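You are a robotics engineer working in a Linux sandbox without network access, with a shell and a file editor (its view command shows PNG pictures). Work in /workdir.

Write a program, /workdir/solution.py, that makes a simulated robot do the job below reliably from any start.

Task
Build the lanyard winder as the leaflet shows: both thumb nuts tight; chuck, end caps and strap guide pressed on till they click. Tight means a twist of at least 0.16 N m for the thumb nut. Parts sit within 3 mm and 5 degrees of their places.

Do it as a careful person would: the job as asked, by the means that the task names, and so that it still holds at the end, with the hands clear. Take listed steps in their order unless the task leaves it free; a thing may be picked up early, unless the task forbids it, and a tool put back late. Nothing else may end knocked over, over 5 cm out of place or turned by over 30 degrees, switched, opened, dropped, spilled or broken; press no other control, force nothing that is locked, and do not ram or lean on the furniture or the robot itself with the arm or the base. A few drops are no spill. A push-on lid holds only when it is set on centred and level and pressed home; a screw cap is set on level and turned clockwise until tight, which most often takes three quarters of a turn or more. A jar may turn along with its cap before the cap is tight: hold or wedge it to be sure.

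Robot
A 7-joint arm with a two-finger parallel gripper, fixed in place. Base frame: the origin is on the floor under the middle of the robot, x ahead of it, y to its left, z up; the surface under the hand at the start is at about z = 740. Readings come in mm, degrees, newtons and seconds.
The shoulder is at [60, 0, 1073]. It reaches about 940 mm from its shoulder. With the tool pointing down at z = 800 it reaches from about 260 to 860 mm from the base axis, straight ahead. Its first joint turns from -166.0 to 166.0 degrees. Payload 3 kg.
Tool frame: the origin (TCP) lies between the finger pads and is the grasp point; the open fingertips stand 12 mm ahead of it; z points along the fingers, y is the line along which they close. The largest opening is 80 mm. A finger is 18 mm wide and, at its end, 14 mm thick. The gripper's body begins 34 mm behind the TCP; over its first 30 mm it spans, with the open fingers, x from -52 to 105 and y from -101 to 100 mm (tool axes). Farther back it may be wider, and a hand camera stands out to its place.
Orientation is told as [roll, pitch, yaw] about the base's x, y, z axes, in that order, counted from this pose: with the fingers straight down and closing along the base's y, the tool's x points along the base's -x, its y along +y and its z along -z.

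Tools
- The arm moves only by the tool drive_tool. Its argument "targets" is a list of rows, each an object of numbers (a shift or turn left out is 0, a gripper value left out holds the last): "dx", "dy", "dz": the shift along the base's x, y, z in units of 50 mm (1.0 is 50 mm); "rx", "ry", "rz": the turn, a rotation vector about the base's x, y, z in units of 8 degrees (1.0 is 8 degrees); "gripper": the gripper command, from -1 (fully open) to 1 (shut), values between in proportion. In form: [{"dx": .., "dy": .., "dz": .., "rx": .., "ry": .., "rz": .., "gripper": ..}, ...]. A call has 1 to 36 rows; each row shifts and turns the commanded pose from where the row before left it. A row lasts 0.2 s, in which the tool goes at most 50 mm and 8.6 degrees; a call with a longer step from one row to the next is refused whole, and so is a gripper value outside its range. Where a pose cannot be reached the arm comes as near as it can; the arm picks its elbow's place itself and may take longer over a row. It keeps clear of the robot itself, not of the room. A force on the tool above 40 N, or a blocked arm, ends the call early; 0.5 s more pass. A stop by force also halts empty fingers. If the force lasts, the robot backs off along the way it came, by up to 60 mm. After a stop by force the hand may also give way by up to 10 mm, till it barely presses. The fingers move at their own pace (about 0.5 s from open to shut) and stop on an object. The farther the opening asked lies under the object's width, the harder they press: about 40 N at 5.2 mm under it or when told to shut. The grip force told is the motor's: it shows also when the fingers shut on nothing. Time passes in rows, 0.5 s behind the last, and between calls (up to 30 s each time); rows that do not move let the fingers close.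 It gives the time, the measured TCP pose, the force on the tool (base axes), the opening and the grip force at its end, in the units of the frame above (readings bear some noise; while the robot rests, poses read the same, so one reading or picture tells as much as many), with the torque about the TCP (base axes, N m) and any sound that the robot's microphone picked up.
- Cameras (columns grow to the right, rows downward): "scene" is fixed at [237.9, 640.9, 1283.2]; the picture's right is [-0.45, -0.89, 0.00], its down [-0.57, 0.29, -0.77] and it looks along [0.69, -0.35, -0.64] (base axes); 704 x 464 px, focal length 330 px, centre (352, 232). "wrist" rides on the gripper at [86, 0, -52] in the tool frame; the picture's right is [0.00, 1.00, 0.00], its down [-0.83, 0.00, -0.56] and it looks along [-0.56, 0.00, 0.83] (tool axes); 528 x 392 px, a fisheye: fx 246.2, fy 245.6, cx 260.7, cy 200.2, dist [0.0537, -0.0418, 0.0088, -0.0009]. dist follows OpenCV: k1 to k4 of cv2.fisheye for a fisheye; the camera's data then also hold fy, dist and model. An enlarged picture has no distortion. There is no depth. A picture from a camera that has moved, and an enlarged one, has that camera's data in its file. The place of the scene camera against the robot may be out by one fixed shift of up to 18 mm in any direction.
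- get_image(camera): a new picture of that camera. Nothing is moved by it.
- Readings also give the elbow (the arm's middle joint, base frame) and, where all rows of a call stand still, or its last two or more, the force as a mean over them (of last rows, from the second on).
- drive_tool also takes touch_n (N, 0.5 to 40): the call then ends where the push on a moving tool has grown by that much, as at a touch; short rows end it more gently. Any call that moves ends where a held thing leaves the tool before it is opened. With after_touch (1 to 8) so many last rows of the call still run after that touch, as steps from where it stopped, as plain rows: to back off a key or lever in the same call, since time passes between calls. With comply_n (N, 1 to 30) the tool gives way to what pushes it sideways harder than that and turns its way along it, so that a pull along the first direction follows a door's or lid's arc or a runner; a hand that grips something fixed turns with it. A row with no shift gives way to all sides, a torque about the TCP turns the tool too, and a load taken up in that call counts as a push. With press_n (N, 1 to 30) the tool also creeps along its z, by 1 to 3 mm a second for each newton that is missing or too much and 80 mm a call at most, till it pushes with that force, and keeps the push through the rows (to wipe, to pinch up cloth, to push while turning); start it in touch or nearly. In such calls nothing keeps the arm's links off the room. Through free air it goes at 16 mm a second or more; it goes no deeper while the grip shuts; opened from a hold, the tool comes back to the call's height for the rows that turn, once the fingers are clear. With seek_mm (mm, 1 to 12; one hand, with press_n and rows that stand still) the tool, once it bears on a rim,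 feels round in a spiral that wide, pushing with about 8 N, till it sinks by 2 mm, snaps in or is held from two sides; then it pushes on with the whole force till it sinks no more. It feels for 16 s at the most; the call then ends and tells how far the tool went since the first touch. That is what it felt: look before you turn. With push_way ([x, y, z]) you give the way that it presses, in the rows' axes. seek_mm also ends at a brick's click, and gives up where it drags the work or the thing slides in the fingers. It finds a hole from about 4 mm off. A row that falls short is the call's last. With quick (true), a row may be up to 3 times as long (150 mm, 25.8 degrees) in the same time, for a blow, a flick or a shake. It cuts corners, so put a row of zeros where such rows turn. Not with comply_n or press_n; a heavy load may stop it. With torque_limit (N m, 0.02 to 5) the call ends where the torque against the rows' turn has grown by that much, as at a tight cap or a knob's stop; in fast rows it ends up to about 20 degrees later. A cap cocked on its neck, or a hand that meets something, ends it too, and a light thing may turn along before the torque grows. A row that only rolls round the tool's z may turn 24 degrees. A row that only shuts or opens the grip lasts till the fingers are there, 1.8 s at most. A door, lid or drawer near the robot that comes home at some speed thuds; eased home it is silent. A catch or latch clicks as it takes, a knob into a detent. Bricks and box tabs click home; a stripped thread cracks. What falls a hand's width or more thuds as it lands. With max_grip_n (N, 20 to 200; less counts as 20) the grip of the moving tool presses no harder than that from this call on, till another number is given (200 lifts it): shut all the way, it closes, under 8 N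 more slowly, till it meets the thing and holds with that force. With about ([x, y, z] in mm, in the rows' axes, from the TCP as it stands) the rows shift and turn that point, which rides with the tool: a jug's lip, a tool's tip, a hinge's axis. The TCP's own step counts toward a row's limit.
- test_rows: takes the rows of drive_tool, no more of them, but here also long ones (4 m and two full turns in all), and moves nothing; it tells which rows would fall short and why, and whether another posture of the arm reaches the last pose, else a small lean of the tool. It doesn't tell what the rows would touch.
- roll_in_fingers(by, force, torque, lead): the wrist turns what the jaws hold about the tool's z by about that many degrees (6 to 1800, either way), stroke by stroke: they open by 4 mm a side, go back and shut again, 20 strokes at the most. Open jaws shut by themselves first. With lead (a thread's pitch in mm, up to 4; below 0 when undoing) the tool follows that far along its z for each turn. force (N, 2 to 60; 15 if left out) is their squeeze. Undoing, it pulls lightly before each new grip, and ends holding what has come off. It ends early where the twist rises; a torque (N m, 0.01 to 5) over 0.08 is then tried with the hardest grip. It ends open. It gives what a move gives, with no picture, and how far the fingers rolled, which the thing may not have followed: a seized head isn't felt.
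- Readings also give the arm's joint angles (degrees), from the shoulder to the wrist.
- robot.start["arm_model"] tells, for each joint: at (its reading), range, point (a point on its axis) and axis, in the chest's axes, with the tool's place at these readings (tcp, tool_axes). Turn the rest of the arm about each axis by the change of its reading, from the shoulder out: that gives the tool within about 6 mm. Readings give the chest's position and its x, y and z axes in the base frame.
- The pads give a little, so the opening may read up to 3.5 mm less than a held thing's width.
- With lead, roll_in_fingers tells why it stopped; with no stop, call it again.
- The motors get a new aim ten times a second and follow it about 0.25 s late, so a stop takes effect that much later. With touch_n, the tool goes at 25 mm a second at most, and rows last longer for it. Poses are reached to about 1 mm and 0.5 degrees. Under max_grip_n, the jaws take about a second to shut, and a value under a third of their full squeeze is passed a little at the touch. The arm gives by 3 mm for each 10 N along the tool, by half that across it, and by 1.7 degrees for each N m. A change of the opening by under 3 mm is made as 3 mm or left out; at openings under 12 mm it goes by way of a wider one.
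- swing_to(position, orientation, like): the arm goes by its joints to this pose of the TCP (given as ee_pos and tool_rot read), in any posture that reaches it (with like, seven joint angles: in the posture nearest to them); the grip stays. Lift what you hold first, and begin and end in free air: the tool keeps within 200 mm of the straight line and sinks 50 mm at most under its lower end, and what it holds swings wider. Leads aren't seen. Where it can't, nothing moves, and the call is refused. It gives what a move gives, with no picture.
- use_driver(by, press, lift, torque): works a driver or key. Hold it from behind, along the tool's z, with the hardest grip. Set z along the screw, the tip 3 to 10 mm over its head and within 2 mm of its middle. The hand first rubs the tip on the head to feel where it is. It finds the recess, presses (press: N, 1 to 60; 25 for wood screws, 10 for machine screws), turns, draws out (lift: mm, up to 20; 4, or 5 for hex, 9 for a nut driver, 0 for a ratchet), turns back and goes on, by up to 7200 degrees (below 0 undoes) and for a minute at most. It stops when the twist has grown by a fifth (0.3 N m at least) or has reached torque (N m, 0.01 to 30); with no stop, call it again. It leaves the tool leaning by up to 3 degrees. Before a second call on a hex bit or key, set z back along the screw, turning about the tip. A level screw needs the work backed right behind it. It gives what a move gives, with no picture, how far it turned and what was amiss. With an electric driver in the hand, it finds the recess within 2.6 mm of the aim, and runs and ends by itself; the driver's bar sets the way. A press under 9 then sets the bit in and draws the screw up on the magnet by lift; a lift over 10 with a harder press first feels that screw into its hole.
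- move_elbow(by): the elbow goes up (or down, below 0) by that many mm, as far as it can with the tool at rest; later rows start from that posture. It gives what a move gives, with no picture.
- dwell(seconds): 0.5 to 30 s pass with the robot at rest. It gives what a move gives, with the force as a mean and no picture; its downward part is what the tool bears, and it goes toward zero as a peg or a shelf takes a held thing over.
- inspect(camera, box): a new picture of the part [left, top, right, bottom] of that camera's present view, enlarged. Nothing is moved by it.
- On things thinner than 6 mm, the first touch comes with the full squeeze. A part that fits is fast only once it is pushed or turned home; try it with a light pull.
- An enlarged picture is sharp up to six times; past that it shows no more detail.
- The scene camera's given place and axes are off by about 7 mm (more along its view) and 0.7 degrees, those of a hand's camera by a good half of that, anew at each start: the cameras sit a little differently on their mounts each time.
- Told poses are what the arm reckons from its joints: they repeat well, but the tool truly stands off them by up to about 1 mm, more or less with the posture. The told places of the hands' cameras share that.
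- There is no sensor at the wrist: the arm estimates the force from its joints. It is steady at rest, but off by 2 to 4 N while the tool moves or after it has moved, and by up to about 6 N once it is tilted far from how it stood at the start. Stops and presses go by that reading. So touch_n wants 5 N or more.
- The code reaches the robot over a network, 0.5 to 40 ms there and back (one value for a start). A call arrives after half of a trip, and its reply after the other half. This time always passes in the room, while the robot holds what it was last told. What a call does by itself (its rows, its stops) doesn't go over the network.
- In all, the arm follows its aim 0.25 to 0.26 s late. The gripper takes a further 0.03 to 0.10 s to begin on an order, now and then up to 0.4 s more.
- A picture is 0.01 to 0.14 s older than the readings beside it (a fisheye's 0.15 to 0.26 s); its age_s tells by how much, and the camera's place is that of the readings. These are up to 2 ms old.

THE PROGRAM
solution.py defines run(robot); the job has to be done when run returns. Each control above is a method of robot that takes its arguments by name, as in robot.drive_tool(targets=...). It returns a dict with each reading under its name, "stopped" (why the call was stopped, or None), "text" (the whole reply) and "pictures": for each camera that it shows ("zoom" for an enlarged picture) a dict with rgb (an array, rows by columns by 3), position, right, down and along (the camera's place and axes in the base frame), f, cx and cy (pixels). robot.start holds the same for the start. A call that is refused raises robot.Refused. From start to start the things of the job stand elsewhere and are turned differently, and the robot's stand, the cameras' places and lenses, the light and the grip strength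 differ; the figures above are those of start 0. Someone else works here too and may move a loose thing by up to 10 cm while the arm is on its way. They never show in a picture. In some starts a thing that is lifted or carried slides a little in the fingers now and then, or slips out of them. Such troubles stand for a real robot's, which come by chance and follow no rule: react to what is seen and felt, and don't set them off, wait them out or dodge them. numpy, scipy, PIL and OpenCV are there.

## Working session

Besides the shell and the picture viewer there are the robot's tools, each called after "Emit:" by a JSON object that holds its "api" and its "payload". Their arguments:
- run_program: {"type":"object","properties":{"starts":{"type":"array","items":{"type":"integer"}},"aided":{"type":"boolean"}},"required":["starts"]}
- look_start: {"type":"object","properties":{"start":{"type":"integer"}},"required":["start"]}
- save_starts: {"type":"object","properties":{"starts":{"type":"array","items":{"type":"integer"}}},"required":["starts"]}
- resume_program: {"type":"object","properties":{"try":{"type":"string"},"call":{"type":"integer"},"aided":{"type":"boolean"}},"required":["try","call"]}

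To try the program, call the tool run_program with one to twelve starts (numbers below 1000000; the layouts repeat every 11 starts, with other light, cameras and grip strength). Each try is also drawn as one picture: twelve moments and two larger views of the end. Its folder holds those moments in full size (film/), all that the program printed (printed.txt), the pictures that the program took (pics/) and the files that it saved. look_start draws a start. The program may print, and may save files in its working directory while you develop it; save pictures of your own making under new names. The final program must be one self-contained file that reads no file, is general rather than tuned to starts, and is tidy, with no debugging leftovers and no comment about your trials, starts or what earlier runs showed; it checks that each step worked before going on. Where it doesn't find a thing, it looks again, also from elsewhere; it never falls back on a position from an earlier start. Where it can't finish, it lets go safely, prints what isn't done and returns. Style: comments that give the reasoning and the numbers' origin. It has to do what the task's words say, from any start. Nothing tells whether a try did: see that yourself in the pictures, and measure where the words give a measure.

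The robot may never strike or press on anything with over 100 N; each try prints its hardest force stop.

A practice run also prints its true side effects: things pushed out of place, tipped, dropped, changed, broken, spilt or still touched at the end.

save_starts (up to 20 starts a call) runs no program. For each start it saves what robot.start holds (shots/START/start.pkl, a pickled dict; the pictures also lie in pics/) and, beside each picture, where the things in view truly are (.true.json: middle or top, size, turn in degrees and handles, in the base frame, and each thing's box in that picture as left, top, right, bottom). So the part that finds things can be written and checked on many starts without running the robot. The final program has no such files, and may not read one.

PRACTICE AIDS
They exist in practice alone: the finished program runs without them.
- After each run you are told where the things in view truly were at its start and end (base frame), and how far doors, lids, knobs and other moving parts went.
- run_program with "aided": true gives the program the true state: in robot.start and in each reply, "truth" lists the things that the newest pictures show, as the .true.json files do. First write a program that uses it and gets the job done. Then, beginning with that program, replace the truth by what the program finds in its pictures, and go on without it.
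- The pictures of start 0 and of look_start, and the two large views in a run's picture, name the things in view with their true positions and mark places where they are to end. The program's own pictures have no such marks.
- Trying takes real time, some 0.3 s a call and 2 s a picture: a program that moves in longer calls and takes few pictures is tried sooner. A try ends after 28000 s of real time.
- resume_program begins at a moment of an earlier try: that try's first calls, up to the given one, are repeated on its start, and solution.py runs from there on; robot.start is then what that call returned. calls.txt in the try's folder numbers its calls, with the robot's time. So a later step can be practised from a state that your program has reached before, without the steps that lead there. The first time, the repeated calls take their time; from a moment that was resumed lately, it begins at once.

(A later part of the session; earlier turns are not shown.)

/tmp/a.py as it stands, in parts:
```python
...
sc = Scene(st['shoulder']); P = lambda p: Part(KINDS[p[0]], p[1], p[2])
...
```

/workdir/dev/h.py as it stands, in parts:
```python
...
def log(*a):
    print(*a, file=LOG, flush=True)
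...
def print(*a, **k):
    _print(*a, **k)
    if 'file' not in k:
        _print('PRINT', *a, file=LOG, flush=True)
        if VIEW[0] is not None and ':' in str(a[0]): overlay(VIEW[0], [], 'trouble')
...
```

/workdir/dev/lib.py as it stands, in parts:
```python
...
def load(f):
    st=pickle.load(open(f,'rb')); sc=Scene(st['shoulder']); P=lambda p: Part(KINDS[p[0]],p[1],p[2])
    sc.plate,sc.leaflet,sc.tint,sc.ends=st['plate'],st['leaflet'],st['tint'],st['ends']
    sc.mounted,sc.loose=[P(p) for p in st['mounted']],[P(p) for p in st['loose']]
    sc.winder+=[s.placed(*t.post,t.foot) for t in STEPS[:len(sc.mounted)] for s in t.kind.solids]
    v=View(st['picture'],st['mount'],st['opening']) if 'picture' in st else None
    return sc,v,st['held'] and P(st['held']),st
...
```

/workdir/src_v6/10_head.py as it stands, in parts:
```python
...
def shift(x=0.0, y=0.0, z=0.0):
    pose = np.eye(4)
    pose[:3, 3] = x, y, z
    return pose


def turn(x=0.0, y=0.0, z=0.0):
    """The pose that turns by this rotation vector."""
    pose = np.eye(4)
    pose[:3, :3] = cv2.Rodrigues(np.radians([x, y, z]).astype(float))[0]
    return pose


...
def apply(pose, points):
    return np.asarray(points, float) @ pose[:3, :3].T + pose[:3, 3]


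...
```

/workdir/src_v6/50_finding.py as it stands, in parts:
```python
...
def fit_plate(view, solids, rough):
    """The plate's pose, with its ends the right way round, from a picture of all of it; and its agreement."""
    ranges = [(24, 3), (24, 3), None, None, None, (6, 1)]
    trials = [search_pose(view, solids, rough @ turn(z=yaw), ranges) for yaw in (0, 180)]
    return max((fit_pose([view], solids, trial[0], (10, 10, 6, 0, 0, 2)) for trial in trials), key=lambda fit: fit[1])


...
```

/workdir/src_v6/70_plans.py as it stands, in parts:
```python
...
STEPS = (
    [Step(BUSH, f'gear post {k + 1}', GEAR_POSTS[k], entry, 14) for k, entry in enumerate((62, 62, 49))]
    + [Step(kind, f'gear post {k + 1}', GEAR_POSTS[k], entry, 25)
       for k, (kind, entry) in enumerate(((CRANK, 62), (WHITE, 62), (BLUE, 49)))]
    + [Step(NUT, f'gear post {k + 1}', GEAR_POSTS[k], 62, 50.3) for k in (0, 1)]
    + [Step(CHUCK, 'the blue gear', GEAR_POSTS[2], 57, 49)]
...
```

```bash
cd /workdir && sed -n 195,225p runs/041*/log.txt | cut -c1-260; echo ...; sed -n 338,372p runs/041*/log.txt | cut -c1-260; grep -n "calibrate" runs/0[34]*/log.txt | cut -c1-200 | head -40
```

```text
  #146 dwell {seconds: 0.5} t210 P620.1 121.4 841.2 R-0.2 5.0 80.0 F0.1 -0.1 -2.1 T-0.02 0.18 0.14 w25.2/26   @j [22, 26, -10, 121, -1, 36, -65]
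  #147 inspect
see_held 0.615670907017775 shift [ 1.64  0.11 -2.4 ] turn [-0.15 -0.03  0.24]
winder_in 0.89 [ 0.66 -0.19  0.01]
  #148 d {5 touch_n: 8} t212 P620.0 121.4 831.8 R-0.2 5.0 79.9 F-0.1 -0.1 -2.1 T-0.21 0.13 0.26 w25.2/25   @j [22, 27, -9, 121, -1, 35, -65]
  #149 d {3 touch_n: 8} t213 P620.0 121.4 828.1 R-0.2 5.0 80.5 F-0.2 0.3 -1.9 T-0.09 -0.06 0.09 w25.2/26   @j [22, 27, -9, 121, -1, 34, -66]
lined up crank wheel on gear post 1 uvz [-109.74   -0.19   25.01] tilt 0.0 yaw 0.0 home z 787.2
== state lined3 call 149
  #150 d {36 touch_n: 7} t221 P619.9 120.8 789.9 R-0.2 5.0 80.5 F0.2 -1.0 -0.5 T-0.03 -0.1 0.03 w25.0/25 STOP stopped in row 35: the force on the tool changed by as much as was asked; the commanded pose now lies on the row's line, as far along as the tool got 
  #151 d {3 press_n: 8 seek_mm: 5 push_way: 0 0 -1} t227 P620.2 121.1 789.7 R-0.2 5.0 80.5 F-0.8 -1.2 -0.2 T-0.09 -0.03 -0.05 w25.0/24 STOP the tool went since the first touch: [0.3, 0.2, -0.2] | stopped in row 3: it sank and bears again, or is held from two s
  #152 d {4 touch_n: 7} t228 P620.2 121.0 789.7 R-0.3 5.0 80.4 F-0.2 -0.7 -0.5 T-0.18 -0.03 -0.02 w25.0/25 STOP stopped in row 4: the force on the tool changed by as much as was asked; the commanded pose now lies on the row's line, as far along as the tool got
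  #153 d {3 press_n: 8 seek_mm: 5 push_way: 0 0 -1} t232 P619.7 120.7 789.7 R-0.5 4.9 80.5 F0.9 -0.1 -1.0 T-0.22 -0.04 0.11 w25.0/25 STOP the tool went since the first touch: [-0.5, -0.3, 0.0] | stopped in row 3: it sank and bears again, or is held from two si
  #154 d {4 touch_n: 7} t234 P619.7 120.7 789.7 R-0.4 4.9 80.5 F0.2 -0.3 -0.7 T-0.23 -0.02 0.11 w25.0/25 STOP stopped in row 4: the force on the tool changed by as much as was asked; the commanded pose now lies on the row's line, as far along as the tool got @
  #155 d {3 press_n: 14 seek_mm: 5 push_way: 0 0 -1} t240 P620.1 121.1 789.7 R-0.5 5.0 80.4 F-0.2 0.1 -0.8 T0.01 -0.04 0.04 w25.0/25 STOP the tool went since the first touch: [0.4, 0.4, 0.0] | stopped in row 3: it sank and bears again, or is held from two side
  #156 d {4 touch_n: 7} t241 P620.0 121.0 789.7 R-0.5 5.0 80.3 F-0.4 -0.2 -0.3 T0.02 -0.03 0.02 w25.0/25 STOP stopped in row 4: the force on the tool changed by as much as was asked; the commanded pose now lies on the row's line, as far along as the tool got @
  #157 d {3 press_n: 20 seek_mm: 5 push_way: 0 0 -1} t246 P620.0 120.7 789.7 R-0.4 5.1 79.9 F1.1 0.8 -2.2 T-0.21 -0.14 -0.05 w25.0/25 STOP the tool went since the first touch: [-0.2, -0.4, 0.0] | stopped in row 3: it sank and bears again, or is held from two s
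  #158 d {1 max_grip_n: 200} t247 P619.8 120.6 789.5 R-0.4 5.1 80.0 F0.7 0.4 -1.3 T-0.1 -0.09 -0.14 w34.0/0   @j [22, 32, -9, 120, 0, 30, -65]
  #159 d {8} t249 P620.1 121.1 843.4 R-0.4 5.0 80.0 F0.4 -0.4 0.1 T0.04 0.12 -0.14 w34.0/0   @j [22, 25, -9, 121, -2, 36, -65]
  #160 d {1 max_grip_n: 200} t250 P620.1 121.1 843.5 R-0.4 5.0 80.0 F0.3 -0.4 0.1 T0.03 0.11 -0.14 w50.0/0   @j [22, 25, -9, 121, -2, 36, -65]
  #161 dwell {seconds: 0.5} t251 P620.1 121.1 843.5 R-0.4 5.0 80.0 F0.5 -0.5 0.1 T0.04 0.12 -0.14 w50.0/0   @j [22, 25, -9, 121, -2, 36, -65]
  #162 inspect
winder_in 0.87 [ 0.83 -0.32  0.11]
see_mounted uvz [-109.5    -0.45   25.32] tilt 0.0 yaw 3.8 above 0.21 agree 0.61
== state done3 call 162
===== white gear on gear post 2 real 272 cpu 26
  #163 d {8} t253 P625.4 334.3 946.0 R-0.1 9.9 30.3 F-0.1 1.0 -0.3 T-0.16 -0.03 0.03 w50.0/0   @j [38, 32, -10, 90, 5, 68, -3]
  #164 dwell {seconds: 0.5} t254 P625.2 334.1 946.0 R0.1 9.9 30.5 F-0.5 1.2 0.1 T-0.17 -0.06 0.14 w50.0/0   @j [38, 32, -10, 90, 5, 68, -3]
  #165 inspect
take_in [('blue gear', [629.0, 489.0, 756.0], 0, np.float64(1.16)), ('white gear', [660.0, 355.0, 752.0], 0, np.float64(0.89))]
pick white gear [659.84 355.1  752.34] lean 0 cost 7 
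  #166 d {1 max_grip_n: 200} t259 P625.2 334.1 945.9 R0.1 9.9 30.5 F-0.4 1.2 0.0 T-0.17 -0.04 0.14 w40.0/0   @j [38, 32, -10, 90, 5, 68, -3]
...
  #253 d {1} t410 P450.8 -63.3 835.2 R0.0 9.9 -10.1 F-0.2 0.3 -1.2 T-0.15 -0.06 -0.06 w28.8/26   @j [22, 8, -30, 150, 8, 33, -5]
  #254 d {9} t412 P620.9 120.8 835.6 R-0.1 9.9 50.0 F0.0 -0.2 -0.4 T-0.09 -0.07 0.11 w28.8/26   @j [28, 29, -15, 116, 2, 44, -37]
  #255 d {1} t413 P620.7 120.7 833.5 R-0.1 10.3 50.0 F0.1 -0.2 -0.3 T-0.07 0.06 0.08 w28.8/25   @j [28, 29, -15, 116, 2, 44, -37]
  #256 dwell {seconds: 0.5} t414 P620.5 120.7 833.3 R-0.1 10.3 50.0 F0.1 0.0 -0.5 T-0.09 0.06 0.09 w28.8/26   @j [28, 29, -15, 116, 2, 44, -37]
  #257 inspect
see_held 0.8664515276684036 shift [ 1.02 -0.02 -2.14] turn [ 0.05 -0.9   0.01]
winder_in 0.70 [ 0.37 -0.32  0.25]
  #258 d {5 touch_n: 8} t416 P620.2 120.4 825.7 R0.0 10.8 50.0 F-0.1 -0.3 0.8 T0.06 -0.04 0.13 w28.6/25   @j [28, 30, -15, 115, 2, 44, -37]
  #259 d {3 touch_n: 8} t417 P620.2 120.6 820.6 R0.0 10.8 50.0 F-0.2 0.1 0.8 T-0.04 0.01 -0.08 w28.6/25   @j [28, 31, -14, 115, 2, 44, -37]
lined up thumb nut on gear post 1 uvz [-110.03   -0.32   50.55] tilt 0.0 yaw 150.1 home z 805.7
== state lined6 call 259
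  #260 d {15 touch_n: 7} t419 P620.1 120.4 815.6 R0.0 10.8 50.0 F0.1 0.0 0.1 T-0.14 0.0 0.01 w28.4/25 STOP stopped in row 6: the force on the tool changed by as much as was asked; the commanded pose now lies on the row's line, as far along as the tool got @j [
  #261 d {3 press_n: 8 seek_mm: 5 push_way: 0 0 -1} t436 P620.2 120.3 815.3 R0.6 10.7 50.8 F-1.9 -0.9 10.8 T-0.06 -0.15 0.0 w28.4/25  the tool went since the first touch: [0.0, 0.0, -0.3] @j [26, 32, -13, 115, 1, 44, -37]
  #262 d {10 touch_n: 7} t437 P620.2 120.4 815.3 R0.5 10.8 50.8 F0.5 -0.7 -0.2 T-0.05 -0.26 -0.03 w28.4/25 STOP stopped in row 4: the force on the tool changed by as much as was asked; the commanded pose now lies on the row's line, as far along as the tool got
  #263 d {3 press_n: 8 seek_mm: 5 push_way: 0 0 -1} t442 P620.2 120.4 815.3 R0.4 10.7 50.8 F0.8 -0.7 -0.1 T-0.12 -0.15 -0.01 w28.4/25 STOP the tool went since the first touch: [0.0, 0.0, 0.0] | stopped in row 3: it sank and bears again, or is held from two sid
  #264 d {10 touch_n: 7} t443 P620.2 120.4 815.3 R0.4 10.6 50.7 F0.5 -0.5 0.4 T-0.1 -0.15 -0.01 w28.4/25 STOP stopped in row 4: the force on the tool changed by as much as was asked; the commanded pose now lies on the row's line, as far along as the tool got @
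  #265 d {3 press_n: 14 seek_mm: 5 push_way: 0 0 -1} t460 P620.4 120.4 814.8 R0.2 10.8 51.5 F4.1 4.1 4.1 T-0.2 -0.11 0.2 w28.4/25  the tool went since the first touch: [0.0, 0.0, -0.5] @j [25, 31, -12, 115, 0, 43, -37]
  #266 d {1 max_grip_n: 200} t461 P620.4 120.4 814.8 R0.2 10.8 51.5 F0.2 -0.3 -0.4 T-0.03 -0.03 0.23 w37.6/0   @j [25, 31, -12, 115, 0, 43, -37]
  #267 d {4} t462 P618.6 118.1 830.1 R0.8 11.2 51.6 F0.1 0.3 0.1 T0.0 0.01 0.01 w37.6/0   @j [25, 29, -12, 115, -1, 45, -37]
    aim reset [-1.8  -2.3  -3.56  0.05  0.71 -0.01]
  #268 d {1 max_grip_n: 200} t463 P618.6 118.0 830.1 R0.8 11.3 51.6 F0.2 0.2 0.0 T0.0 0.02 0.0 w49.6/0   @j [25, 29, -12, 115, -1, 46, -37]
  #269 dwell {seconds: 0.5} t464 P618.6 118.0 830.1 R0.8 11.3 51.6 F0.1 0.3 0.1 T-0.01 0.02 0.0 w49.6/0   @j [25, 29, -12, 115, -1, 45, -37]
  #270 inspect
winder_in 0.59 [ 0.38 -0.45  0.15]
see_mounted uvz [-109.96   -0.33   57.99] tilt 0.0 yaw 0.1 above 7.54 agree 0.87
  #271 d {1 max_grip_n: 200} t465 P618.6 118.0 830.2 R0.8 11.3 51.6 F0.2 0.3 0.1 T0.0 0.03 0.0 w41.6/0   @j [25, 29, -12, 115, -1, 45, -37]
  #272 d {1} t466 P618.6 118.0 835.6 R0.8 11.3 51.6 F0.5 0.5 -0.1 T-0.02 -0.05 0.06 w41.6/0   @j [25, 29, -12, 115, -1, 46, -37]
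  #273 d {14} t469 P620.4 119.2 839.0 R-0.1 -0.2 149.8 F0.2 -0.6 -0.4 T0.12 0.12 0.04 w41.6/0   @j [1, 26, 11, 122, -8, 33, -132]
  #274 d {8 touch_n: 8} t472 P620.0 119.3 816.3 R-0.1 -0.2 149.6 F-0.6 -1.4 0.2 T0.3 -0.12 0.11 w41.6/0   @j [3, 28, 8, 122, -8, 30, -132]
  #275 roll_in_fingers {by: 110 force: 20 torque: 0.24 lead: 1.5} t479 P619.5 119.6 816.0 R0.3 0.0 39.8 F0.8 -1.1 -0.5 T-0.11 -0.01 0.04 w45.2/0  fingers rolled: 110.0 | strokes: 2 @j [17, 28, -4, 122, 5, 30, -31]
  #276 d {5} t480 P619.8 120.1 815.6 R0.0 -0.1 150.3 F-0.8 -0.8 0.8 T0.05 0.07 0.01 w45.2/0   @j [-6, 29, 18, 122, -16, 31, -127]
  #277 d {1} t481 P619.9 120.2 814.3 R-0.1 -0.2 149.8 F-0.5 -0.2 0.5 T0.01 0.16 0.03 w45.2/0   @j [-6, 30, 17, 122, -16, 31, -127]
  #278 roll_in_fingers {by: 110 force: 20 torque: 0.24 lead: 1.5} t488 P620.1 120.3 814.0 R-0.1 -0.2 39.8 F-0.6 -0.6 -0.4 T0.01 0.0 -0.03 w44.6/0  fingers rolled: 110.0 | strokes: 2 @j [11, 28, 1, 122, -1, 30, -27]
  #279 d {5} t490 P620.7 120.4 814.4 R-0.1 0.0 150.6 F0.9 0.4 0.5 T-0.04 0.28 -0.11 w44.6/0   @j [-12, 31, 23, 121, -22, 32, -123]
  #280 d {1} t490 P620.6 119.9 814.2 R0.0 0.2 150.2 F0.6 0.5 0.5 T-0.05 0.24 -0.05 w44.6/0   @j [-12, 31, 23, 121, -22, 32, -123]
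runs/031_start100/log.txt:26:calibrate 6 views 0.82 [ 2.28  2.95 -3.56  0.06 -0.02 -0.14]
runs/031_start101/log.txt:27:calibrate 6 views 0.80 [-1.84 -2.09 -0.8  -0.19 -0.12 -0.34]
runs/031_start102/log.txt:27:calibrate 6 views 0.80 [-3.08 -3.73  0.73  0.05 -0.22 -0.23]
runs/031_start103/log.txt:26:calibrate 6 views 0.79 [-1.12  0.3   3.79 -0.32 -0.14 -0.46]
runs/031_start104/log.txt:26:calibrate 6 views 0.75 [ 3.69  0.5  -9.3  -0.47  0.19 -0.15]
runs/031_start105/log.txt:26:calibrate 6 views 0.79 [ 2.69  2.53 -1.66 -0.09  0.05  0.41]
runs/031_start106/log.txt:26:calibrate 6 views 0.81 [ 0.22  0.94  0.4   0.07  0.13 -0.06]
runs/031_start107/log.txt:26:calibrate 6 views 0.79 [-4.91  1.67  6.76 -0.1  -0.03 -0.01]
runs/031_start108/log.txt:26:calibrate 6 views 0.79 [ 0.06  2.27  3.78 -0.17  0.19 -0.3 ]
runs/031_start109/log.txt:26:calibrate 6 views 0.78 [-1.02  1.71  1.36 -0.14  0.18  0.07]
runs/031_start110/log.txt:27:calibrate 6 views 0.76 [0.92 5.31 7.39 0.02 0.26 0.1 ]
runs/032_start111/log.txt:26:calibrate 6 views 0.78 [-1.48 -2.03  2.97 -0.12  0.09  0.12]
runs/032_start113/log.txt:26:calibrate 6 views 0.82 [-2.79  2.18  2.14 -0.27  0.26 -0.1 ]
runs/032_start115/log.txt:26:calibrate 6 views 0.79 [-2.32 -4.32 -9.1  -0.12  0.38 -0.33]
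runs/032_start117/log.txt:26:calibrate 6 views 0.79 [ 0.44 -2.27 -0.72 -0.53  0.04  0.11]
runs/032_start119/log.txt:26:calibrate 6 views 0.79 [ 2.91  2.07  3.45 -0.35  0.13  0.55]
runs/032_start120/log.txt:26:calibrate 6 views 0.80 [ 1.86  1.49  2.58 -0.45 -0.32  0.12]
runs/035_start112/log.txt:27:calibrate 6 views 0.79 [ 0.79  1.75 -4.    0.12 -0.37  0.69]
runs/035_start113/log.txt:26:calibrate 6 views 0.81 [-2.78  2.19  2.31 -0.24  0.26 -0.1 ]
runs/035_start114/log.txt:27:calibrate 6 views 0.81 [ 3.17 -0.7  -1.02  0.14  0.04  0.36]
runs/035_start116/log.txt:27:calibrate 6 views 0.80 [-1.03 -1.67 -4.57 -0.27 -0.43  0.09]
runs/036_start121/log.txt:26:calibrate 6 views 0.82 [ 0.6  -4.58  0.9  -0.38 -0.22  0.22]
runs/036_start122/log.txt:26:calibrate 6 views 0.80 [ 1.3   0.11  3.51 -0.16 -0.06  0.29]
runs/036_start123/log.txt:26:calibrate 6 views 0.80 [-1.07  1.83 -6.89 -0.61 -0.23  0.15]
runs/036_start124/log.txt:27:calibrate 6 views 0.81 [ 2.13 -2.87  3.42  0.15 -0.03 -0.22]
runs/041_start220/log.txt:27:calibrate 6 views 0.83 [  0.11  -1.22 -12.75  -0.15   0.14  -0.22]
```

```bash
cd /workdir && cat > dev/t28.py <<'EOF'
import glob,re,collections,numpy as np
# every seek: kind, short before, short after, sideways travel, text
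rows=[]
for d in sorted(glob.glob('runs/0[234]*/log.txt')):
    if d<'runs/022': continue
    L=open(d).read().split('\n')
    home=None
    for i,l in enumerate(L):
        if l.startswith('lined up'):
            home=float(l.split('home z')[1]); name=l[9:].split(' on ')[0]; n=0
        m=re.search(r' P(\S+) (\S+) (\S+)',l)
        if l.startswith('  #') and m:
            z=float(m[3])
            if 'seek_mm' in l and home:
                w=re.search(r'first touch: (\[.*?\])',l)
                why=l.split('|')[1].split('@j')[0].split(';')[0] if '|' in l else ''
                n+=1
                rows.append((name,n,round(prev-home,1),round(z-home,1),w and w[1],why.strip()[18:70],d[5:-8]))
            prev=z
for r in sorted(rows): print(*r)
EOF
python dev/t28.py | awk '{print}' | cut -c1-160 | head -150
```

```text
blue gear 1 21.2 -0.2 [0.3, 0.6, 0.0] it sank and bears again, or is held from two sides 031_start107
blue gear 1 21.3 0.0 [-0.5, 0.4, 0.0] it sank and bears again, or is held from two sides 023_start46
blue gear 1 21.8 0.3 [-0.3, -0.2, -21.3] it sank and bears again, or is held from two sides 031_start105
blue gear 1 21.8 0.5 [-0.7, 0.3, 0.0] it sank and bears again, or is held from two sides 028_start58
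blue gear 1 21.9 0.3 [-0.5, -0.2, 0.1] he hardest at 40 N 028_start61
brass bush 1 1.8 0.8 [0.6, 0.2, -1.0] it sank and bears again, or is held from two sides 041_start220
brass bush 1 12.9 -0.4 [0.1, 0.9, -0.8] it sank and bears again, or is held from two sides 031_start110
brass bush 1 31.4 -0.7 [0.0, 0.4, 0.0] it sank and bears again, or is held from two sides 032_start117
brass bush 1 32.3 -0.1 [-0.7, 0.3, -32.4] it sank and bears again, or is held from two sides 035_start114
brass bush 1 32.5 -0.1 [-0.3, -0.1, -0.3] it sank and bears again, or is held from two sides 031_start109
brass bush 1 33.7 -0.5 [-0.5, 0.5, -0.5] it sank and bears again, or is held from two sides 036_start124
brass bush 1 33.8 -0.3 [-0.4, 0.3, -0.3] it sank and bears again, or is held from two sides 036_start124
brass bush 1 34.0 -0.1 [-0.7, -0.3, 0.0] it sank and bears again, or is held from two sides 028_start53
brass bush 1 34.4 1.7 [-0.6, -0.1, -0.3] it sank and bears again, or is held from two sides 041_start220
brass bush 1 34.5 0.6 [-0.8, 0.2, -34.0] it sank and bears again, or is held from two sides 035_start114
brass bush 2 1.7 0.6 [0.4, 0.6, -1.0] it sank and bears again, or is held from two sides 041_start220
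crank wheel 1 2.7 2.5 [0.3, 0.2, -0.2] it sank and bears again, or is held from two sides 041_start220
crank wheel 1 21.7 -0.4 [-0.7, -0.1, -0.1] it sank and bears again, or is held from two sides 024_start49
crank wheel 1 22.6 0.4 [-0.6, 0.2, 0.0] it sank and bears again, or is held from two sides 031_start102
crank wheel 1 22.9 0.0 [-0.6, 0.5, -0.2] it sank and bears again, or is held from two sides 036_start123
crank wheel 1 22.9 0.5 [-0.2, -0.1, -12.8] it sank and bears again, or is held from two sides 023_start45
crank wheel 1 23.0 0.6 [-0.5, 0.1, 0.0] it sank and bears again, or is held from two sides 028_start58
crank wheel 1 23.2 0.2 [-0.4, -0.5, 0.0] he hardest at 40 N 032_start119
crank wheel 1 23.2 0.3 [-0.3, 0.5, -23.0] it sank and bears again, or is held from two sides 030_start58
crank wheel 1 23.6 0.2 [-0.2, 0.2, -23.0] it sank and bears again, or is held from two sides 035_start113
crank wheel 1 23.7 0.3 [-0.6, 0.0, -23.0] it sank and bears again, or is held from two sides 032_start113
crank wheel 1 23.7 0.6 [-0.5, -0.4, -0.1] it sank and bears again, or is held from two sides 031_start104
crank wheel 2 2.5 2.5 [-0.5, -0.3, 0.0] it sank and bears again, or is held from two sides 041_start220
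crank wheel 3 2.5 2.5 [0.4, 0.4, 0.0] it sank and bears again, or is held from two sides 041_start220
crank wheel 4 2.5 2.5 [-0.2, -0.4, 0.0] it sank and bears again, or is held from two sides 041_start220
end cap 1 5.3 -0.1 [-0.1, 0.8, 0.1] it sank and bears again, or is held from two sides 036_start121
end cap 1 6.4 1.0 [-0.2, 0.4, -5.4] it sank and bears again, or is held from two sides 035_start113
end cap 1 6.7 1.0 [-0.8, 0.0, 0.2] he hardest at 44 N 022_start44
end cap 1 6.7 1.2 [-0.8, -0.1, 0.2] it sank and bears again, or is held from two sides 035_start116
end cap 1 6.7 1.5 [-0.9, -0.2, 0.1] it sank and bears again, or is held from two sides 031_start106
end cap 1 6.7 1.5 [-0.9, -0.3, 0.2] it sank and bears again, or is held from two sides 035_start116
end cap 1 6.9 1.2 [-0.1, 0.3, -5.7] it sank and bears again, or is held from two sides 031_start102
end cap 1 7.0 1.2 [0.0, 0.3, -5.6] it sank and bears again, or is held from two sides 028_start58
end cap 1 7.4 1.2 [0.4, 0.9, -6.1] it sank and bears again, or is held from two sides 031_start110
end cap 1 8.0 2.4 [-0.8, 0.1, 0.3] it sank and bears again, or is held from two sides 041_start220
end cap 1 8.1 6.6 [0.8, -5.8, -1.5]  035_start113
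end cap 1 8.3 -2.0 [-8.3, -6.2, -10.3] it sank and bears again, or is held from two sides 035_start114
end cap 1 8.3 2.5 [-0.9, 0.4, -5.5] it sank and bears again, or is held from two sides 031_start110
end cap 1 8.6 -1.7 [-8.9, -3.6, -10.2] he hardest at 41 N 032_start119
end cap 1 8.8 7.4 [-1.4, -5.6, -1.5]  035_start113
end cap 1 9.6 9.6 [-5.0, -2.6, 0.0]  035_start112
end cap 1 9.8 9.9 [4.5, -3.0, 0.0]  032_start117
end cap 1 10.2 10.0 [-3.4, -4.5, 0.0] he hardest at 41 N 026_start20
end cap 2 6.5 5.3 [-7.0, -9.4, -1.1]  035_start113
end cap 2 7.3 4.9 [-0.4, -3.9, -2.3]  035_start113
end cap 2 9.4 -0.8 [-7.6, -0.5, -10.2] it sank and bears again, or is held from two sides 035_start112
end cap 2 9.8 5.6 [3.8, -4.8, -4.1]  032_start117
end cap 2 10.0 -0.3 [-8.4, -6.4, -10.2] he hardest at 41 N 026_start20
end cap 3 5.0 5.9 [-1.7, 4.0, 0.6]  035_start113
end cap 3 5.6 6.0 [-4.3, -9.3, 0.2]  032_start117
end cap 3 5.7 -4.6 [-5.1, -2.4, -10.0] it sank and bears again, or is held from two sides 035_start113
end cap 4 6.0 -3.9 [-3.1, 5.1, -9.7] it sank and bears again, or is held from two sides 035_start113
end cap 4 6.0 -0.5 [-4.0, 0.2, -6.5] it sank and bears again, or is held from two sides 032_start117
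roller 1 2.0 1.9 [-0.8, 0.1, -0.1] it sank and bears again, or is held from two sides 041_start220
roller 1 4.7 -0.8 [-0.2, 0.3, 0.0] it sank and bears again, or is held from two sides 031_start109
roller 1 5.3 -1.2 [0.5, 0.5, 0.0] it sank and bears again, or is held from two sides 031_start109
roller 1 5.9 -0.6 [0.4, 0.6, -0.1] it sank and bears again, or is held from two sides 028_start54
roller 1 10.0 -0.3 [0.3, 0.7, -0.1] it sank and bears again, or is held from two sides 032_start111
roller 1 14.8 -0.4 [0.5, 0.4, 0.0] it sank and bears again, or is held from two sides 024_start48
roller 1 15.3 -0.6 [0.8, 0.4, -0.1] it sank and bears again, or is held from two sides 031_start107
roller 1 16.4 -0.1 [0.2, -0.4, 0.1] it sank and bears again, or is held from two sides 036_start124
roller 1 21.0 -0.5 [0.5, 0.5, -0.1] it sank and bears again, or is held from two sides 036_start123
roller 1 23.2 -0.6 [0.4, 0.6, 0.0] he hardest at 41 N 032_start119
roller 1 25.1 -0.6 [0.6, 0.4, -0.1] it sank and bears again, or is held from two sides 023_start46
roller 1 29.4 -0.6 [-0.2, 0.4, 0.0] he hardest at 40 N 028_start61
roller 1 34.7 -2.0 [-0.2, 0.6, -36.5] it sank and bears again, or is held from two sides 031_start104
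roller 1 35.2 -0.5 [0.2, 0.8, -0.1] he hardest at 40 N 028_start61
roller 1 35.3 -1.3 [0.7, 0.6, -36.6] it sank and bears again, or is held from two sides 031_start101
roller 1 35.4 -1.4 [0.6, 0.7, -36.6] it sank and bears again, or is held from two sides 035_start116
roller 1 35.4 -1.2 [0.1, 0.5, -36.6] it sank and bears again, or is held from two sides 023_start45
roller 1 35.4 -0.9 [0.0, 0.2, -36.1] it sank and bears again, or is held from two sides 023_start46
roller 1 35.5 -1.3 [0.5, 1.4, -36.8] it sank and bears again, or is held from two sides 031_start105
roller 1 35.7 -0.8 [1.2, 0.5, -36.6] it sank and bears again, or is held from two sides 031_start103
roller 1 35.8 -1.1 [0.3, 0.4, -36.3] he hardest at 40 N 027_start50
roller 1 36.1 25.4 [3.6, -4.1, -10.9] it sank and bears again, or is held from two sides 027_start50
roller 1 37.1 -1.0 [0.5, 2.1, -38.0] it sank and bears again, or is held from two sides 024_start49
roller 1 37.1 0.2 [1.2, 0.8, -36.8] it sank and bears again, or is held from two sides 031_start110
roller 1 37.4 -0.8 [0.5, 2.3, -38.1] it sank and bears again, or is held from two sides 031_start110
roller 1 38.0 -0.1 [1.0, 1.2, -37.3] it sank and bears again, or is held from two sides 031_start110
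roller 2 1.9 2.0 [0.5, 0.5, 0.0] it sank and bears again, or is held from two sides 041_start220
roller 2 25.4 19.3 [0.9, 0.7, -6.0] it sank and bears again, or is held from two sides 027_start50
roller 3 1.9 1.9 [-0.6, -0.3, 0.0] it sank and bears again, or is held from two sides 041_start220
roller 3 17.8 8.6 [-0.2, 0.5, -9.2] he hardest at 40 N 027_start50
roller 4 1.9 1.7 [0.0, 0.4, -0.2] it sank and bears again, or is held from two sides 041_start220
roller 4 6.8 -1.7 None the force on the tool passed its limit at 40 N (the  027_start50
thumb nut 1 9.5 6.6 [-0.6, 0.5, 0.1] it sank and bears again, or is held from two sides 035_start116
thumb nut 1 9.6 7.1 [-1.3, 0.6, -0.2] it sank and bears again, or is held from two sides 028_start58
thumb nut 1 9.9 9.6 [0.0, 0.0, -0.3]  041_start220
thumb nut 1 10.4 7.2 [-0.1, -0.2, -0.4]  035_start114
thumb nut 1 10.8 7.6 [-0.9, -0.2, 0.1] it sank and bears again, or is held from two sides 035_start114
thumb nut 2 9.6 9.6 [0.0, 0.0, 0.0] it sank and bears again, or is held from two sides 041_start220
thumb nut 3 9.6 9.1 [0.0, 0.0, -0.5]  041_start220
white gear 1 22.8 0.6 [-0.7, 0.0, -0.2] it sank and bears again, or is held from two sides 031_start102
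white gear 1 22.9 -0.1 [-0.3, -0.2, -22.9] it sank and bears again, or is held from two sides 031_start104
white gear 1 23.0 0.0 [-0.6, -0.4, 0.0] it sank and bears again, or is held from two sides 032_start115
white gear 1 23.0 0.2 None the force on the tool passed its limit at 40 N (the  028_start61
white gear 1 23.1 0.3 [-0.4, -0.2, 0.1] it sank and bears again, or is held from two sides 031_start105
white gear 1 23.3 0.2 [-0.5, -0.5, -0.1] it sank and bears again, or is held from two sides 023_start45
white gear 1 23.3 0.6 [-0.6, 0.3, 0.0] it sank and bears again, or is held from two sides 031_start101
white gear 1 23.3 0.7 [-0.7, 0.1, 0.1] it sank and bears again, or is held from two sides 035_start112
white gear 1 23.4 0.1 [-0.6, 0.0, -22.9] it sank and bears again, or is held from two sides 028_start58
white gear 1 23.6 0.5 [-0.7, 0.2, -22.9] it sank and bears again, or is held from two sides 032_start113
white gear 1 23.7 0.5 [-0.2, 0.2, -22.9] it sank and bears again, or is held from two sides 023_start46
white gear 1 23.7 0.5 [-0.5, -0.3, -23.0] it sank and bears again, or is held from two sides 022_start62
white gear 1 24.0 0.0 [-1.4, 0.4, -23.8] it sank and bears again, or is held from two sides 035_start113
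white gear 1 24.1 0.5 [-0.8, -0.7, -23.6] it sank and bears again, or is held from two sides 036_start122
white gear 1 24.6 2.1 [-0.6, -1.3, -12.6] it sank and bears again, or is held from two sides 033_start111
```

```bash
cd /workdir && cat dev/lib.py | head -40; cat dev/ed.py; grep -n "def fit_pose" -A22 src/30_vision.py; grep -n "STEPS = " -B22 -A14 src/20_shapes.py; sed -n 1,40p src/40_scene.py | head -5; grep -n "class Scene" -A30 src/40_scene.py
```

```text
import glob,pickle,json,time,sys
import numpy as np,cv2
for f in sorted(glob.glob('/workdir/src/*.py')): exec(compile(open(f).read(),f,'exec'))
np.set_printoptions(precision=2,suppress=True,linewidth=160)
def survey(S): return pickle.load(open(f'/workdir/runs/008_start{S}/survey.pkl','rb'))
def truth(S):
    out=[]
    for n in ('scene','wrist'):
        for t in json.load(open(f'/workdir/shots/{S%11}/pics/000_{n}.true.json'))['things']:
            if not any(o['name']==t['name'] and o['centre']==t['centre'] for o in out): out.append(t)
    return out
def draw(view,items,scale=1,col=(255,0,255),im=None):
    if im is None: im=cv2.resize(view.rgb[...,::-1].copy(),None,fx=scale,fy=scale,interpolation=cv2.INTER_CUBIC)
    for solids,pose in items:
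        o=Outline(view,solids,pose,spacing=4)
        for u,v in view.project(apply(pose,o.points))*scale: 
            if 0<=int(v)<im.shape[0] and 0<=int(u)<im.shape[1]: im[int(v),int(u)]=col
    return im
def sheet(ims,cols,out,rot=True):
    h=max(i.shape[0] for i in ims);w=max(i.shape[1] for i in ims); rows=(len(ims)+cols-1)//cols
    M=np.zeros((h*rows,w*cols,3),np.uint8)
    for k,i in enumerate(ims):
        if rot: i=i[::-1,::-1]
        M[k//cols*h:k//cols*h+i.shape[0],k%cols*w:k%cols*w+i.shape[1]]=i
    cv2.imwrite('/workdir/v/'+out+'.png',M)
NAMES={'brass bush':BUSH,'crank wheel':CRANK,'white gear':WHITE,'blue gear':BLUE,'thumb nut':NUT,'card chuck':CHUCK,'guide roller':ROLLER,'end cap':CAP,'strap guide':GUIDE}
def truth_parts(things):
    out=[]
    for t in things:
        if t['name'] in NAMES:
            k=NAMES[t['name']]; out.append((k,shift(*t['centre'])@turn(z=t['yaw'])@turn(y=t['tilt'])@shift(*-k.middle)))
    return out
def scene_of(S):
    cal=pickle.load(open('/workdir/dev/cal.pkl','rb')); M,P=cal[S]
    sc=Scene(np.array([60,0,1073.])); sc.plate=P; sc.leaflet=pickle.load(open('/workdir/dev/leaf.pkl','rb'))[S]
    sc.ends=[P@shift(615,0,0),P@turn(z=180)@shift(615,0,0)]
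    return sc,M
def load(f):
    st=pickle.load(open(f,'rb')); sc=Scene(st['shoulder']); P=lambda p: Part(KINDS[p[0]],p[1],p[2])
    sc.plate,sc.leaflet,sc.tint,sc.ends=st['plate'],st['leaflet'],st['tint'],st['ends']
def sub(f,a,b,n=1):
    f='/workdir/src/'+f; s=open(f).read(); assert s.count(a)==n,(f,a,s.count(a))
    open(f,'w').write(s.replace(a,b))
157:def fit_pose(views, solids, pose, spread, others=(), pivot=(0, 0, 0), axes=np.eye(4), reaches=(8, 6, 4, 3, 2.5)):
158-    """The pose near `pose` at which the shape's edges lie on the pictures', and their agreement.
159-
160-    `spread` is how far the three shifts and the three turns may be off; `others` may hide the shape.
161-    """
162-    def at(x):
163-        return nudged(pose, x, pivot, axes)
164-
165-    def outlines_at(x):
166-        return [Outline(view, solids, at(x), others) for view in views]
167-
168-    best = fit_edges(outlines_at, lambda x: [inverse(view.camera) @ at(x) for view in views],
169-                     np.maximum(spread, 1e-4), reaches)
170-    return at(best), float(np.mean([o.agreement([at(best)])[0] for o in outlines_at(best)]))
171-
172-
173-def search_pose(view, solids, pose, ranges, others=(), pivot=(0, 0, 0), axes=np.eye(4), blur=2.0):
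174-    """The best pose on a grid, and its score; `ranges` gives (half width, step) for each unknown to search."""
175-    grids = [np.arange(-round(r[0] / r[1]), round(r[0] / r[1]) + 1) * r[1] if r else [0.0] for r in ranges]
176-    turned = np.array([nudged(pose, (0, 0, 0, *spin), pivot, axes) for spin in itertools.product(*grids[3:])])
177-    steps = np.array(list(itertools.product(*grids[:3]))) @ axes[:3, :3].T
178-    poses = np.repeat(turned, len(steps), 0)
179-    poses[:, :3, 3] += np.tile(steps, (len(turned), 1))


# ---------------------------------------------------------------- the arm's body

# Link lengths read off robot.start['arm_model']: shoulder to elbow, elbow to wrist, the wrist's offset
99:class Scene:
100-    """What has been seen so far: the plate, the leaflet, the table's two ends and the parts."""
101-
102-    def __init__(self, shoulder):
103-        self.shoulder = shoulder
104-        self.plate = self.leaflet = self.tint = None
105-        self.ends, self.mounted, self.loose = [], [], []
106-        self.winder = list(PLATE)  # The plate and the parts on it, as one shape.
107-        self.shunned = []  # Tool poses at which a grasp has failed.
108-
109-    @property
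110-    def table(self):
111-        return self.plate[2, 3]
112-
113-    def unmounted(self):
114-        """The kinds of the parts that are still to be fitted, one entry for each part."""
115-        return [step.kind for step in STEPS[len(self.mounted):]]
116-
117-    def within_ends(self, points):
118-        """How far points are from the nearer end of the table."""
119-        return np.min([(end[:3, 3] - points) @ end[:3, 0] for end in self.ends], 0)
120-
121-    def off_plate(self, points):
122-        return (abs(apply(inverse(self.plate), points)[..., :2]) - PLATE_HALF).max(-1)
123-
124-    def surface_under(self, point):
125-        return np.array([point[0], point[1], self.table + PLATE_TOP * (self.off_plate(point) < 0)])
126-
127-    def obstacles(self, without=None):
128-        """Points to keep clear of, and their thickness, leaving out the part or post that is aimed at."""
129-        clouds = [apply(self.plate, PLATE_CLOUD)]
```

```bash
cd /workdir && python - <<'EOF'
import glob,re
# winder_in lines that are not followed by see_mounted nor preceded by see_held => check_plate
for d in sorted(glob.glob('runs/03[1-8]*/log.txt')):
    L=open(d).read().split('\n')
    out=[]
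    for i,l in enumerate(L):
        if l.startswith('winder_in') and not L[i+1].startswith('see_mounted') and not L[i-1].startswith('see_held'):
            out.append((L[i-1].split()[0],l[10:]))
    print(d,len(out),out[:3])
EOF
ls runs/035_start114 | head -20; df -h /workdir | tail -1
```

```text
runs/031_start100/log.txt 0 []
runs/031_start101/log.txt 0 []
runs/031_start102/log.txt 0 []
runs/031_start103/log.txt 0 []
runs/031_start104/log.txt 0 []
runs/031_start105/log.txt 0 []
runs/031_start106/log.txt 0 []
runs/031_start107/log.txt 0 []
runs/031_start108/log.txt 0 []
runs/031_start109/log.txt 0 []
runs/031_start110/log.txt 0 []
runs/032_start111/log.txt 16 [('#55', '0.72 [-0.06  0.35 -0.05]'), ('#116', '0.72 [-0.07 -0.01 -0.16]'), ('#178', '0.73 [-0.17  0.19 -0.19]')]
runs/032_start113/log.txt 6 [('#57', '0.72 [-0.25  0.57  0.  ]'), ('#119', '0.74 [-0.3   0.51 -0.07]'), ('#194', '0.73 [-0.19  0.42 -0.1 ]')]
runs/032_start115/log.txt 16 [('#56', '0.74 [ 0.03  0.75 -0.23]'), ('#120', '0.75 [ 0.09  0.62 -0.08]'), ('#183', '0.74 [ 0.16  0.94 -0.13]')]
runs/032_start117/log.txt 15 [('#55', '0.71 [-0.3   0.51 -0.28]'), ('#141', '0.71 [-0.14  0.45 -0.17]'), ('#204', '0.72 [-0.52  0.43 -0.16]')]
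runs/032_start119/log.txt 16 [('#56', '0.76 [-0.27  0.37  0.08]'), ('#140', '0.73 [-0.09  0.31 -0.14]'), ('#229', '0.76 [-0.23  0.23 -0.03]')]
runs/032_start120/log.txt 17 [('#56', '0.76 [-0.25  0.38 -0.25]'), ('#87', '0.75 [-0.01  0.46 -0.23]'), ('#150', '0.74 [-0.11  0.42 -0.1 ]')]
runs/033_start111/log.txt 1 [('#378', '0.70 [-0.21  0.05  0.05]')]
runs/034_start120/log.txt 1 [('#617', '0.62 [-0.13  0.2  -0.05]')]
runs/035_start112/log.txt 17 [('#58', '0.75 [ 0.17  0.84 -0.13]'), ('#120', '0.73 [ 0.09  0.86 -0.21]'), ('#208', '0.73 [ 0.17  0.43 -0.14]')]
runs/035_start113/log.txt 15 [('#56', '0.73 [-0.4   0.46  0.01]'), ('#117', '0.73 [-0.01  0.39  0.09]'), ('#179', '0.75 [-0.1   0.21  0.03]')]
runs/035_start114/log.txt 17 [('#57', '0.74 [-0.05  0.55 -0.06]'), ('#119', '0.74 [-0.04  0.4  -0.  ]'), ('#218', '0.73 [0.09 0.36 0.08]')]
runs/035_start116/log.txt 15 [('#57', '0.74 [0.02 0.48 0.01]'), ('#145', '0.73 [-0.2   0.35 -0.12]'), ('#283', '0.75 [-0.1   0.25 -0.06]')]
runs/036_start121/log.txt 0 []
runs/036_start122/log.txt 0 []
runs/036_start123/log.txt 0 []
runs/036_start124/log.txt 0 []
runs/037_start114/log.txt 1 [('#376', '0.73 [-0.12  0.44 -0.17]')]
runs/038_start116/log.txt 1 [('#483', '0.75 [-0.08  0.52 -0.27]')]
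calls.txt
film
film.png
log.txt
o049_pick.png
o052_trouble.png
o063_seat.png
o066_seat.png
o069_seat.png
o084_pick.png
o091_line.png
o099_seat.png
o1004_pick.png
o1011_line.png
o1018_seat.png
o1022_seat.png
o1038_pick.png
o1062_pick.png
o1087_pick.png
o1090_trouble.png
/dev/vda        252G   12G   70G  14% /
```

```bash
cd /workdir && tail -8 dev/lib.py && cat > dev/t29.py <<'EOF'
exec(open('/workdir/dev/lib.py').read())
import re,os
rng=np.random.default_rng(0)
posts=[(*s.post,0) for s in STEPS]
for d in sorted(glob.glob('runs/03[25]*/log.txt')):
    L=open(d).read().split('\n'); fs=[]
    for i,l in enumerate(L):
        if l.startswith('winder_in') and not L[i+1].startswith('see_mounted') and not L[i-1].startswith('see_held'):
            f=os.path.dirname(d)+'/v%03d_z.pkl'%int(L[i-1].split()[0][1:])
            if os.path.exists(f): fs.append(f)
    for f in fs[::6]:
        r=load(f); sc=[x for x in r if isinstance(x,Scene)][0]; view=[x for x in r if isinstance(x,View)][0]
        true=sc.plate; out=[]
        for mag,rot in ((0,0),(3,0),(5,1),(2,2),(15,4)):
            a=rng.uniform(0,7); guess=true@shift(mag*np.cos(a),mag*np.sin(a))@turn(z=rot)
            t=time.time()
            plate,ag=fit_plate(view,sc.winder,guess)
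            e=apply(plate,posts)-apply(true,posts)
            out.append('%.2f e%.1f z%.1f'%(ag,np.linalg.norm(e[:,:2],axis=1).max(),e[0,2]))
        print(f[5:],len(sc.mounted),' | '.join(out),'%.1fs'%(time.time()-t))
EOF
python dev/t29.py
```

```text
def load(f):
    st=pickle.load(open(f,'rb')); sc=Scene(st['shoulder']); P=lambda p: Part(KINDS[p[0]],p[1],p[2])
    sc.plate,sc.leaflet,sc.tint,sc.ends=st['plate'],st['leaflet'],st['tint'],st['ends']
    sc.mounted,sc.loose=[P(p) for p in st['mounted']],[P(p) for p in st['loose']]
    sc.winder+=[s.placed(*t.post,t.foot) for t in STEPS[:len(sc.mounted)] for s in t.kind.solids]
    v=View(st['picture'],st['mount'],st['opening']) if 'picture' in st else None
    return sc,v,st['held'] and P(st['held']),st
def bright(im): return np.clip(im*(170/max(np.percentile(im,70),40)),0,255).astype(np.uint8)
032_start111/v1107_z.pkl 10 0.57 e0.4 z0.2 | 0.58 e0.4 z0.2 | 0.57 e0.4 z0.2 | 0.57 e0.4 z0.2 | 0.58 e0.4 z0.2 0.9s
032_start115/v1483_z.pkl 15 0.67 e1.2 z-0.3 | 0.67 e1.2 z-0.3 | 0.67 e1.2 z-0.3 | 0.67 e1.2 z-0.3 | 0.67 e1.2 z-0.3 1.1s
032_start117/v1296_z.pkl 13 0.56 e0.7 z0.1 | 0.56 e0.7 z0.1 | 0.56 e0.7 z0.1 | 0.56 e0.7 z0.1 | 0.56 e0.7 z0.1 1.0s
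032_start119/v1800_z.pkl 15 0.68 e0.4 z0.0 | 0.68 e0.4 z0.0 | 0.68 e0.4 z0.0 | 0.68 e0.4 z0.0 | 0.68 e0.4 z0.0 1.1s
032_start120/v056_z.pkl 0 0.76 e0.6 z-0.5 | 0.76 e0.6 z-0.5 | 0.76 e0.6 z-0.5 | 0.76 e0.6 z-0.5 | 0.76 e0.6 z-0.5 0.4s
035_start112/v058_z.pkl 0 0.75 e0.9 z-0.2 | 0.75 e0.9 z-0.2 | 0.75 e0.9 z-0.2 | 0.75 e0.9 z-0.2 | 0.75 e0.9 z-0.2 0.5s
035_start112/v573_z.pkl 6 0.70 e0.9 z-0.4 | 0.70 e0.9 z-0.4 | 0.70 e0.9 z-0.4 | 0.70 e0.9 z-0.4 | 0.70 e0.9 z-0.4 0.7s
035_start112/v1061_z.pkl 12 0.63 e0.5 z0.2 | 0.63 e0.5 z0.2 | 0.63 e0.5 z0.2 | 0.63 e0.5 z0.1 | 0.63 e0.5 z0.2 1.0s
035_start113/v056_z.pkl 0 0.73 e0.6 z-0.0 | 0.73 e0.6 z-0.0 | 0.73 e0.7 z-0.0 | 0.73 e0.6 z-0.0 | 0.73 e0.6 z-0.0 0.4s
035_start113/v586_z.pkl 7 0.68 e0.3 z0.3 | 0.68 e0.3 z0.3 | 0.68 e0.3 z0.3 | 0.68 e0.3 z0.3 | 0.68 e0.3 z0.3 0.7s
035_start113/v1313_z.pkl 13 0.67 e0.3 z0.4 | 0.67 e0.3 z0.4 | 0.67 e0.3 z0.4 | 0.67 e0.3 z0.4 | 0.67 e0.3 z0.4 1.0s
035_start114/v057_z.pkl 0 0.73 e0.7 z-0.2 | 0.73 e0.7 z-0.2 | 0.74 e0.7 z-0.2 | 0.73 e0.7 z-0.2 | 0.73 e0.7 z-0.2 0.4s
035_start114/v842_z.pkl 6 0.66 e0.9 z-0.4 | 0.66 e0.9 z-0.4 | 0.66 e0.9 z-0.4 | 0.66 e0.9 z-0.4 | 0.66 e0.9 z-0.4 0.7s
035_start114/v1863_z.pkl 12 0.52 e1.0 z-0.0 | 0.52 e1.0 z-0.0 | 0.52 e1.1 z-0.0 | 0.52 e1.0 z-0.0 | 0.53 e1.1 z-0.0 1.0s
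035_start116/v057_z.pkl 0 0.74 e0.6 z-0.0 | 0.74 e0.6 z-0.0 | 0.74 e0.6 z-0.0 | 0.74 e0.6 z-0.0 | 0.74 e0.6 z-0.0 0.4s
035_start116/v924_z.pkl 6 0.64 e0.8 z-0.3 | 0.64 e0.8 z-0.3 | 0.64 e0.8 z-0.3 | 0.64 e0.8 z-0.3 | 0.64 e0.8 z-0.3 0.7s
035_start116/v1427_z.pkl 12 0.67 e0.3 z0.0 | 0.67 e0.3 z0.0 | 0.67 e0.3 z0.0 | 0.67 e0.3 z0.0 | 0.67 e0.3 z0.0 1.0s
```

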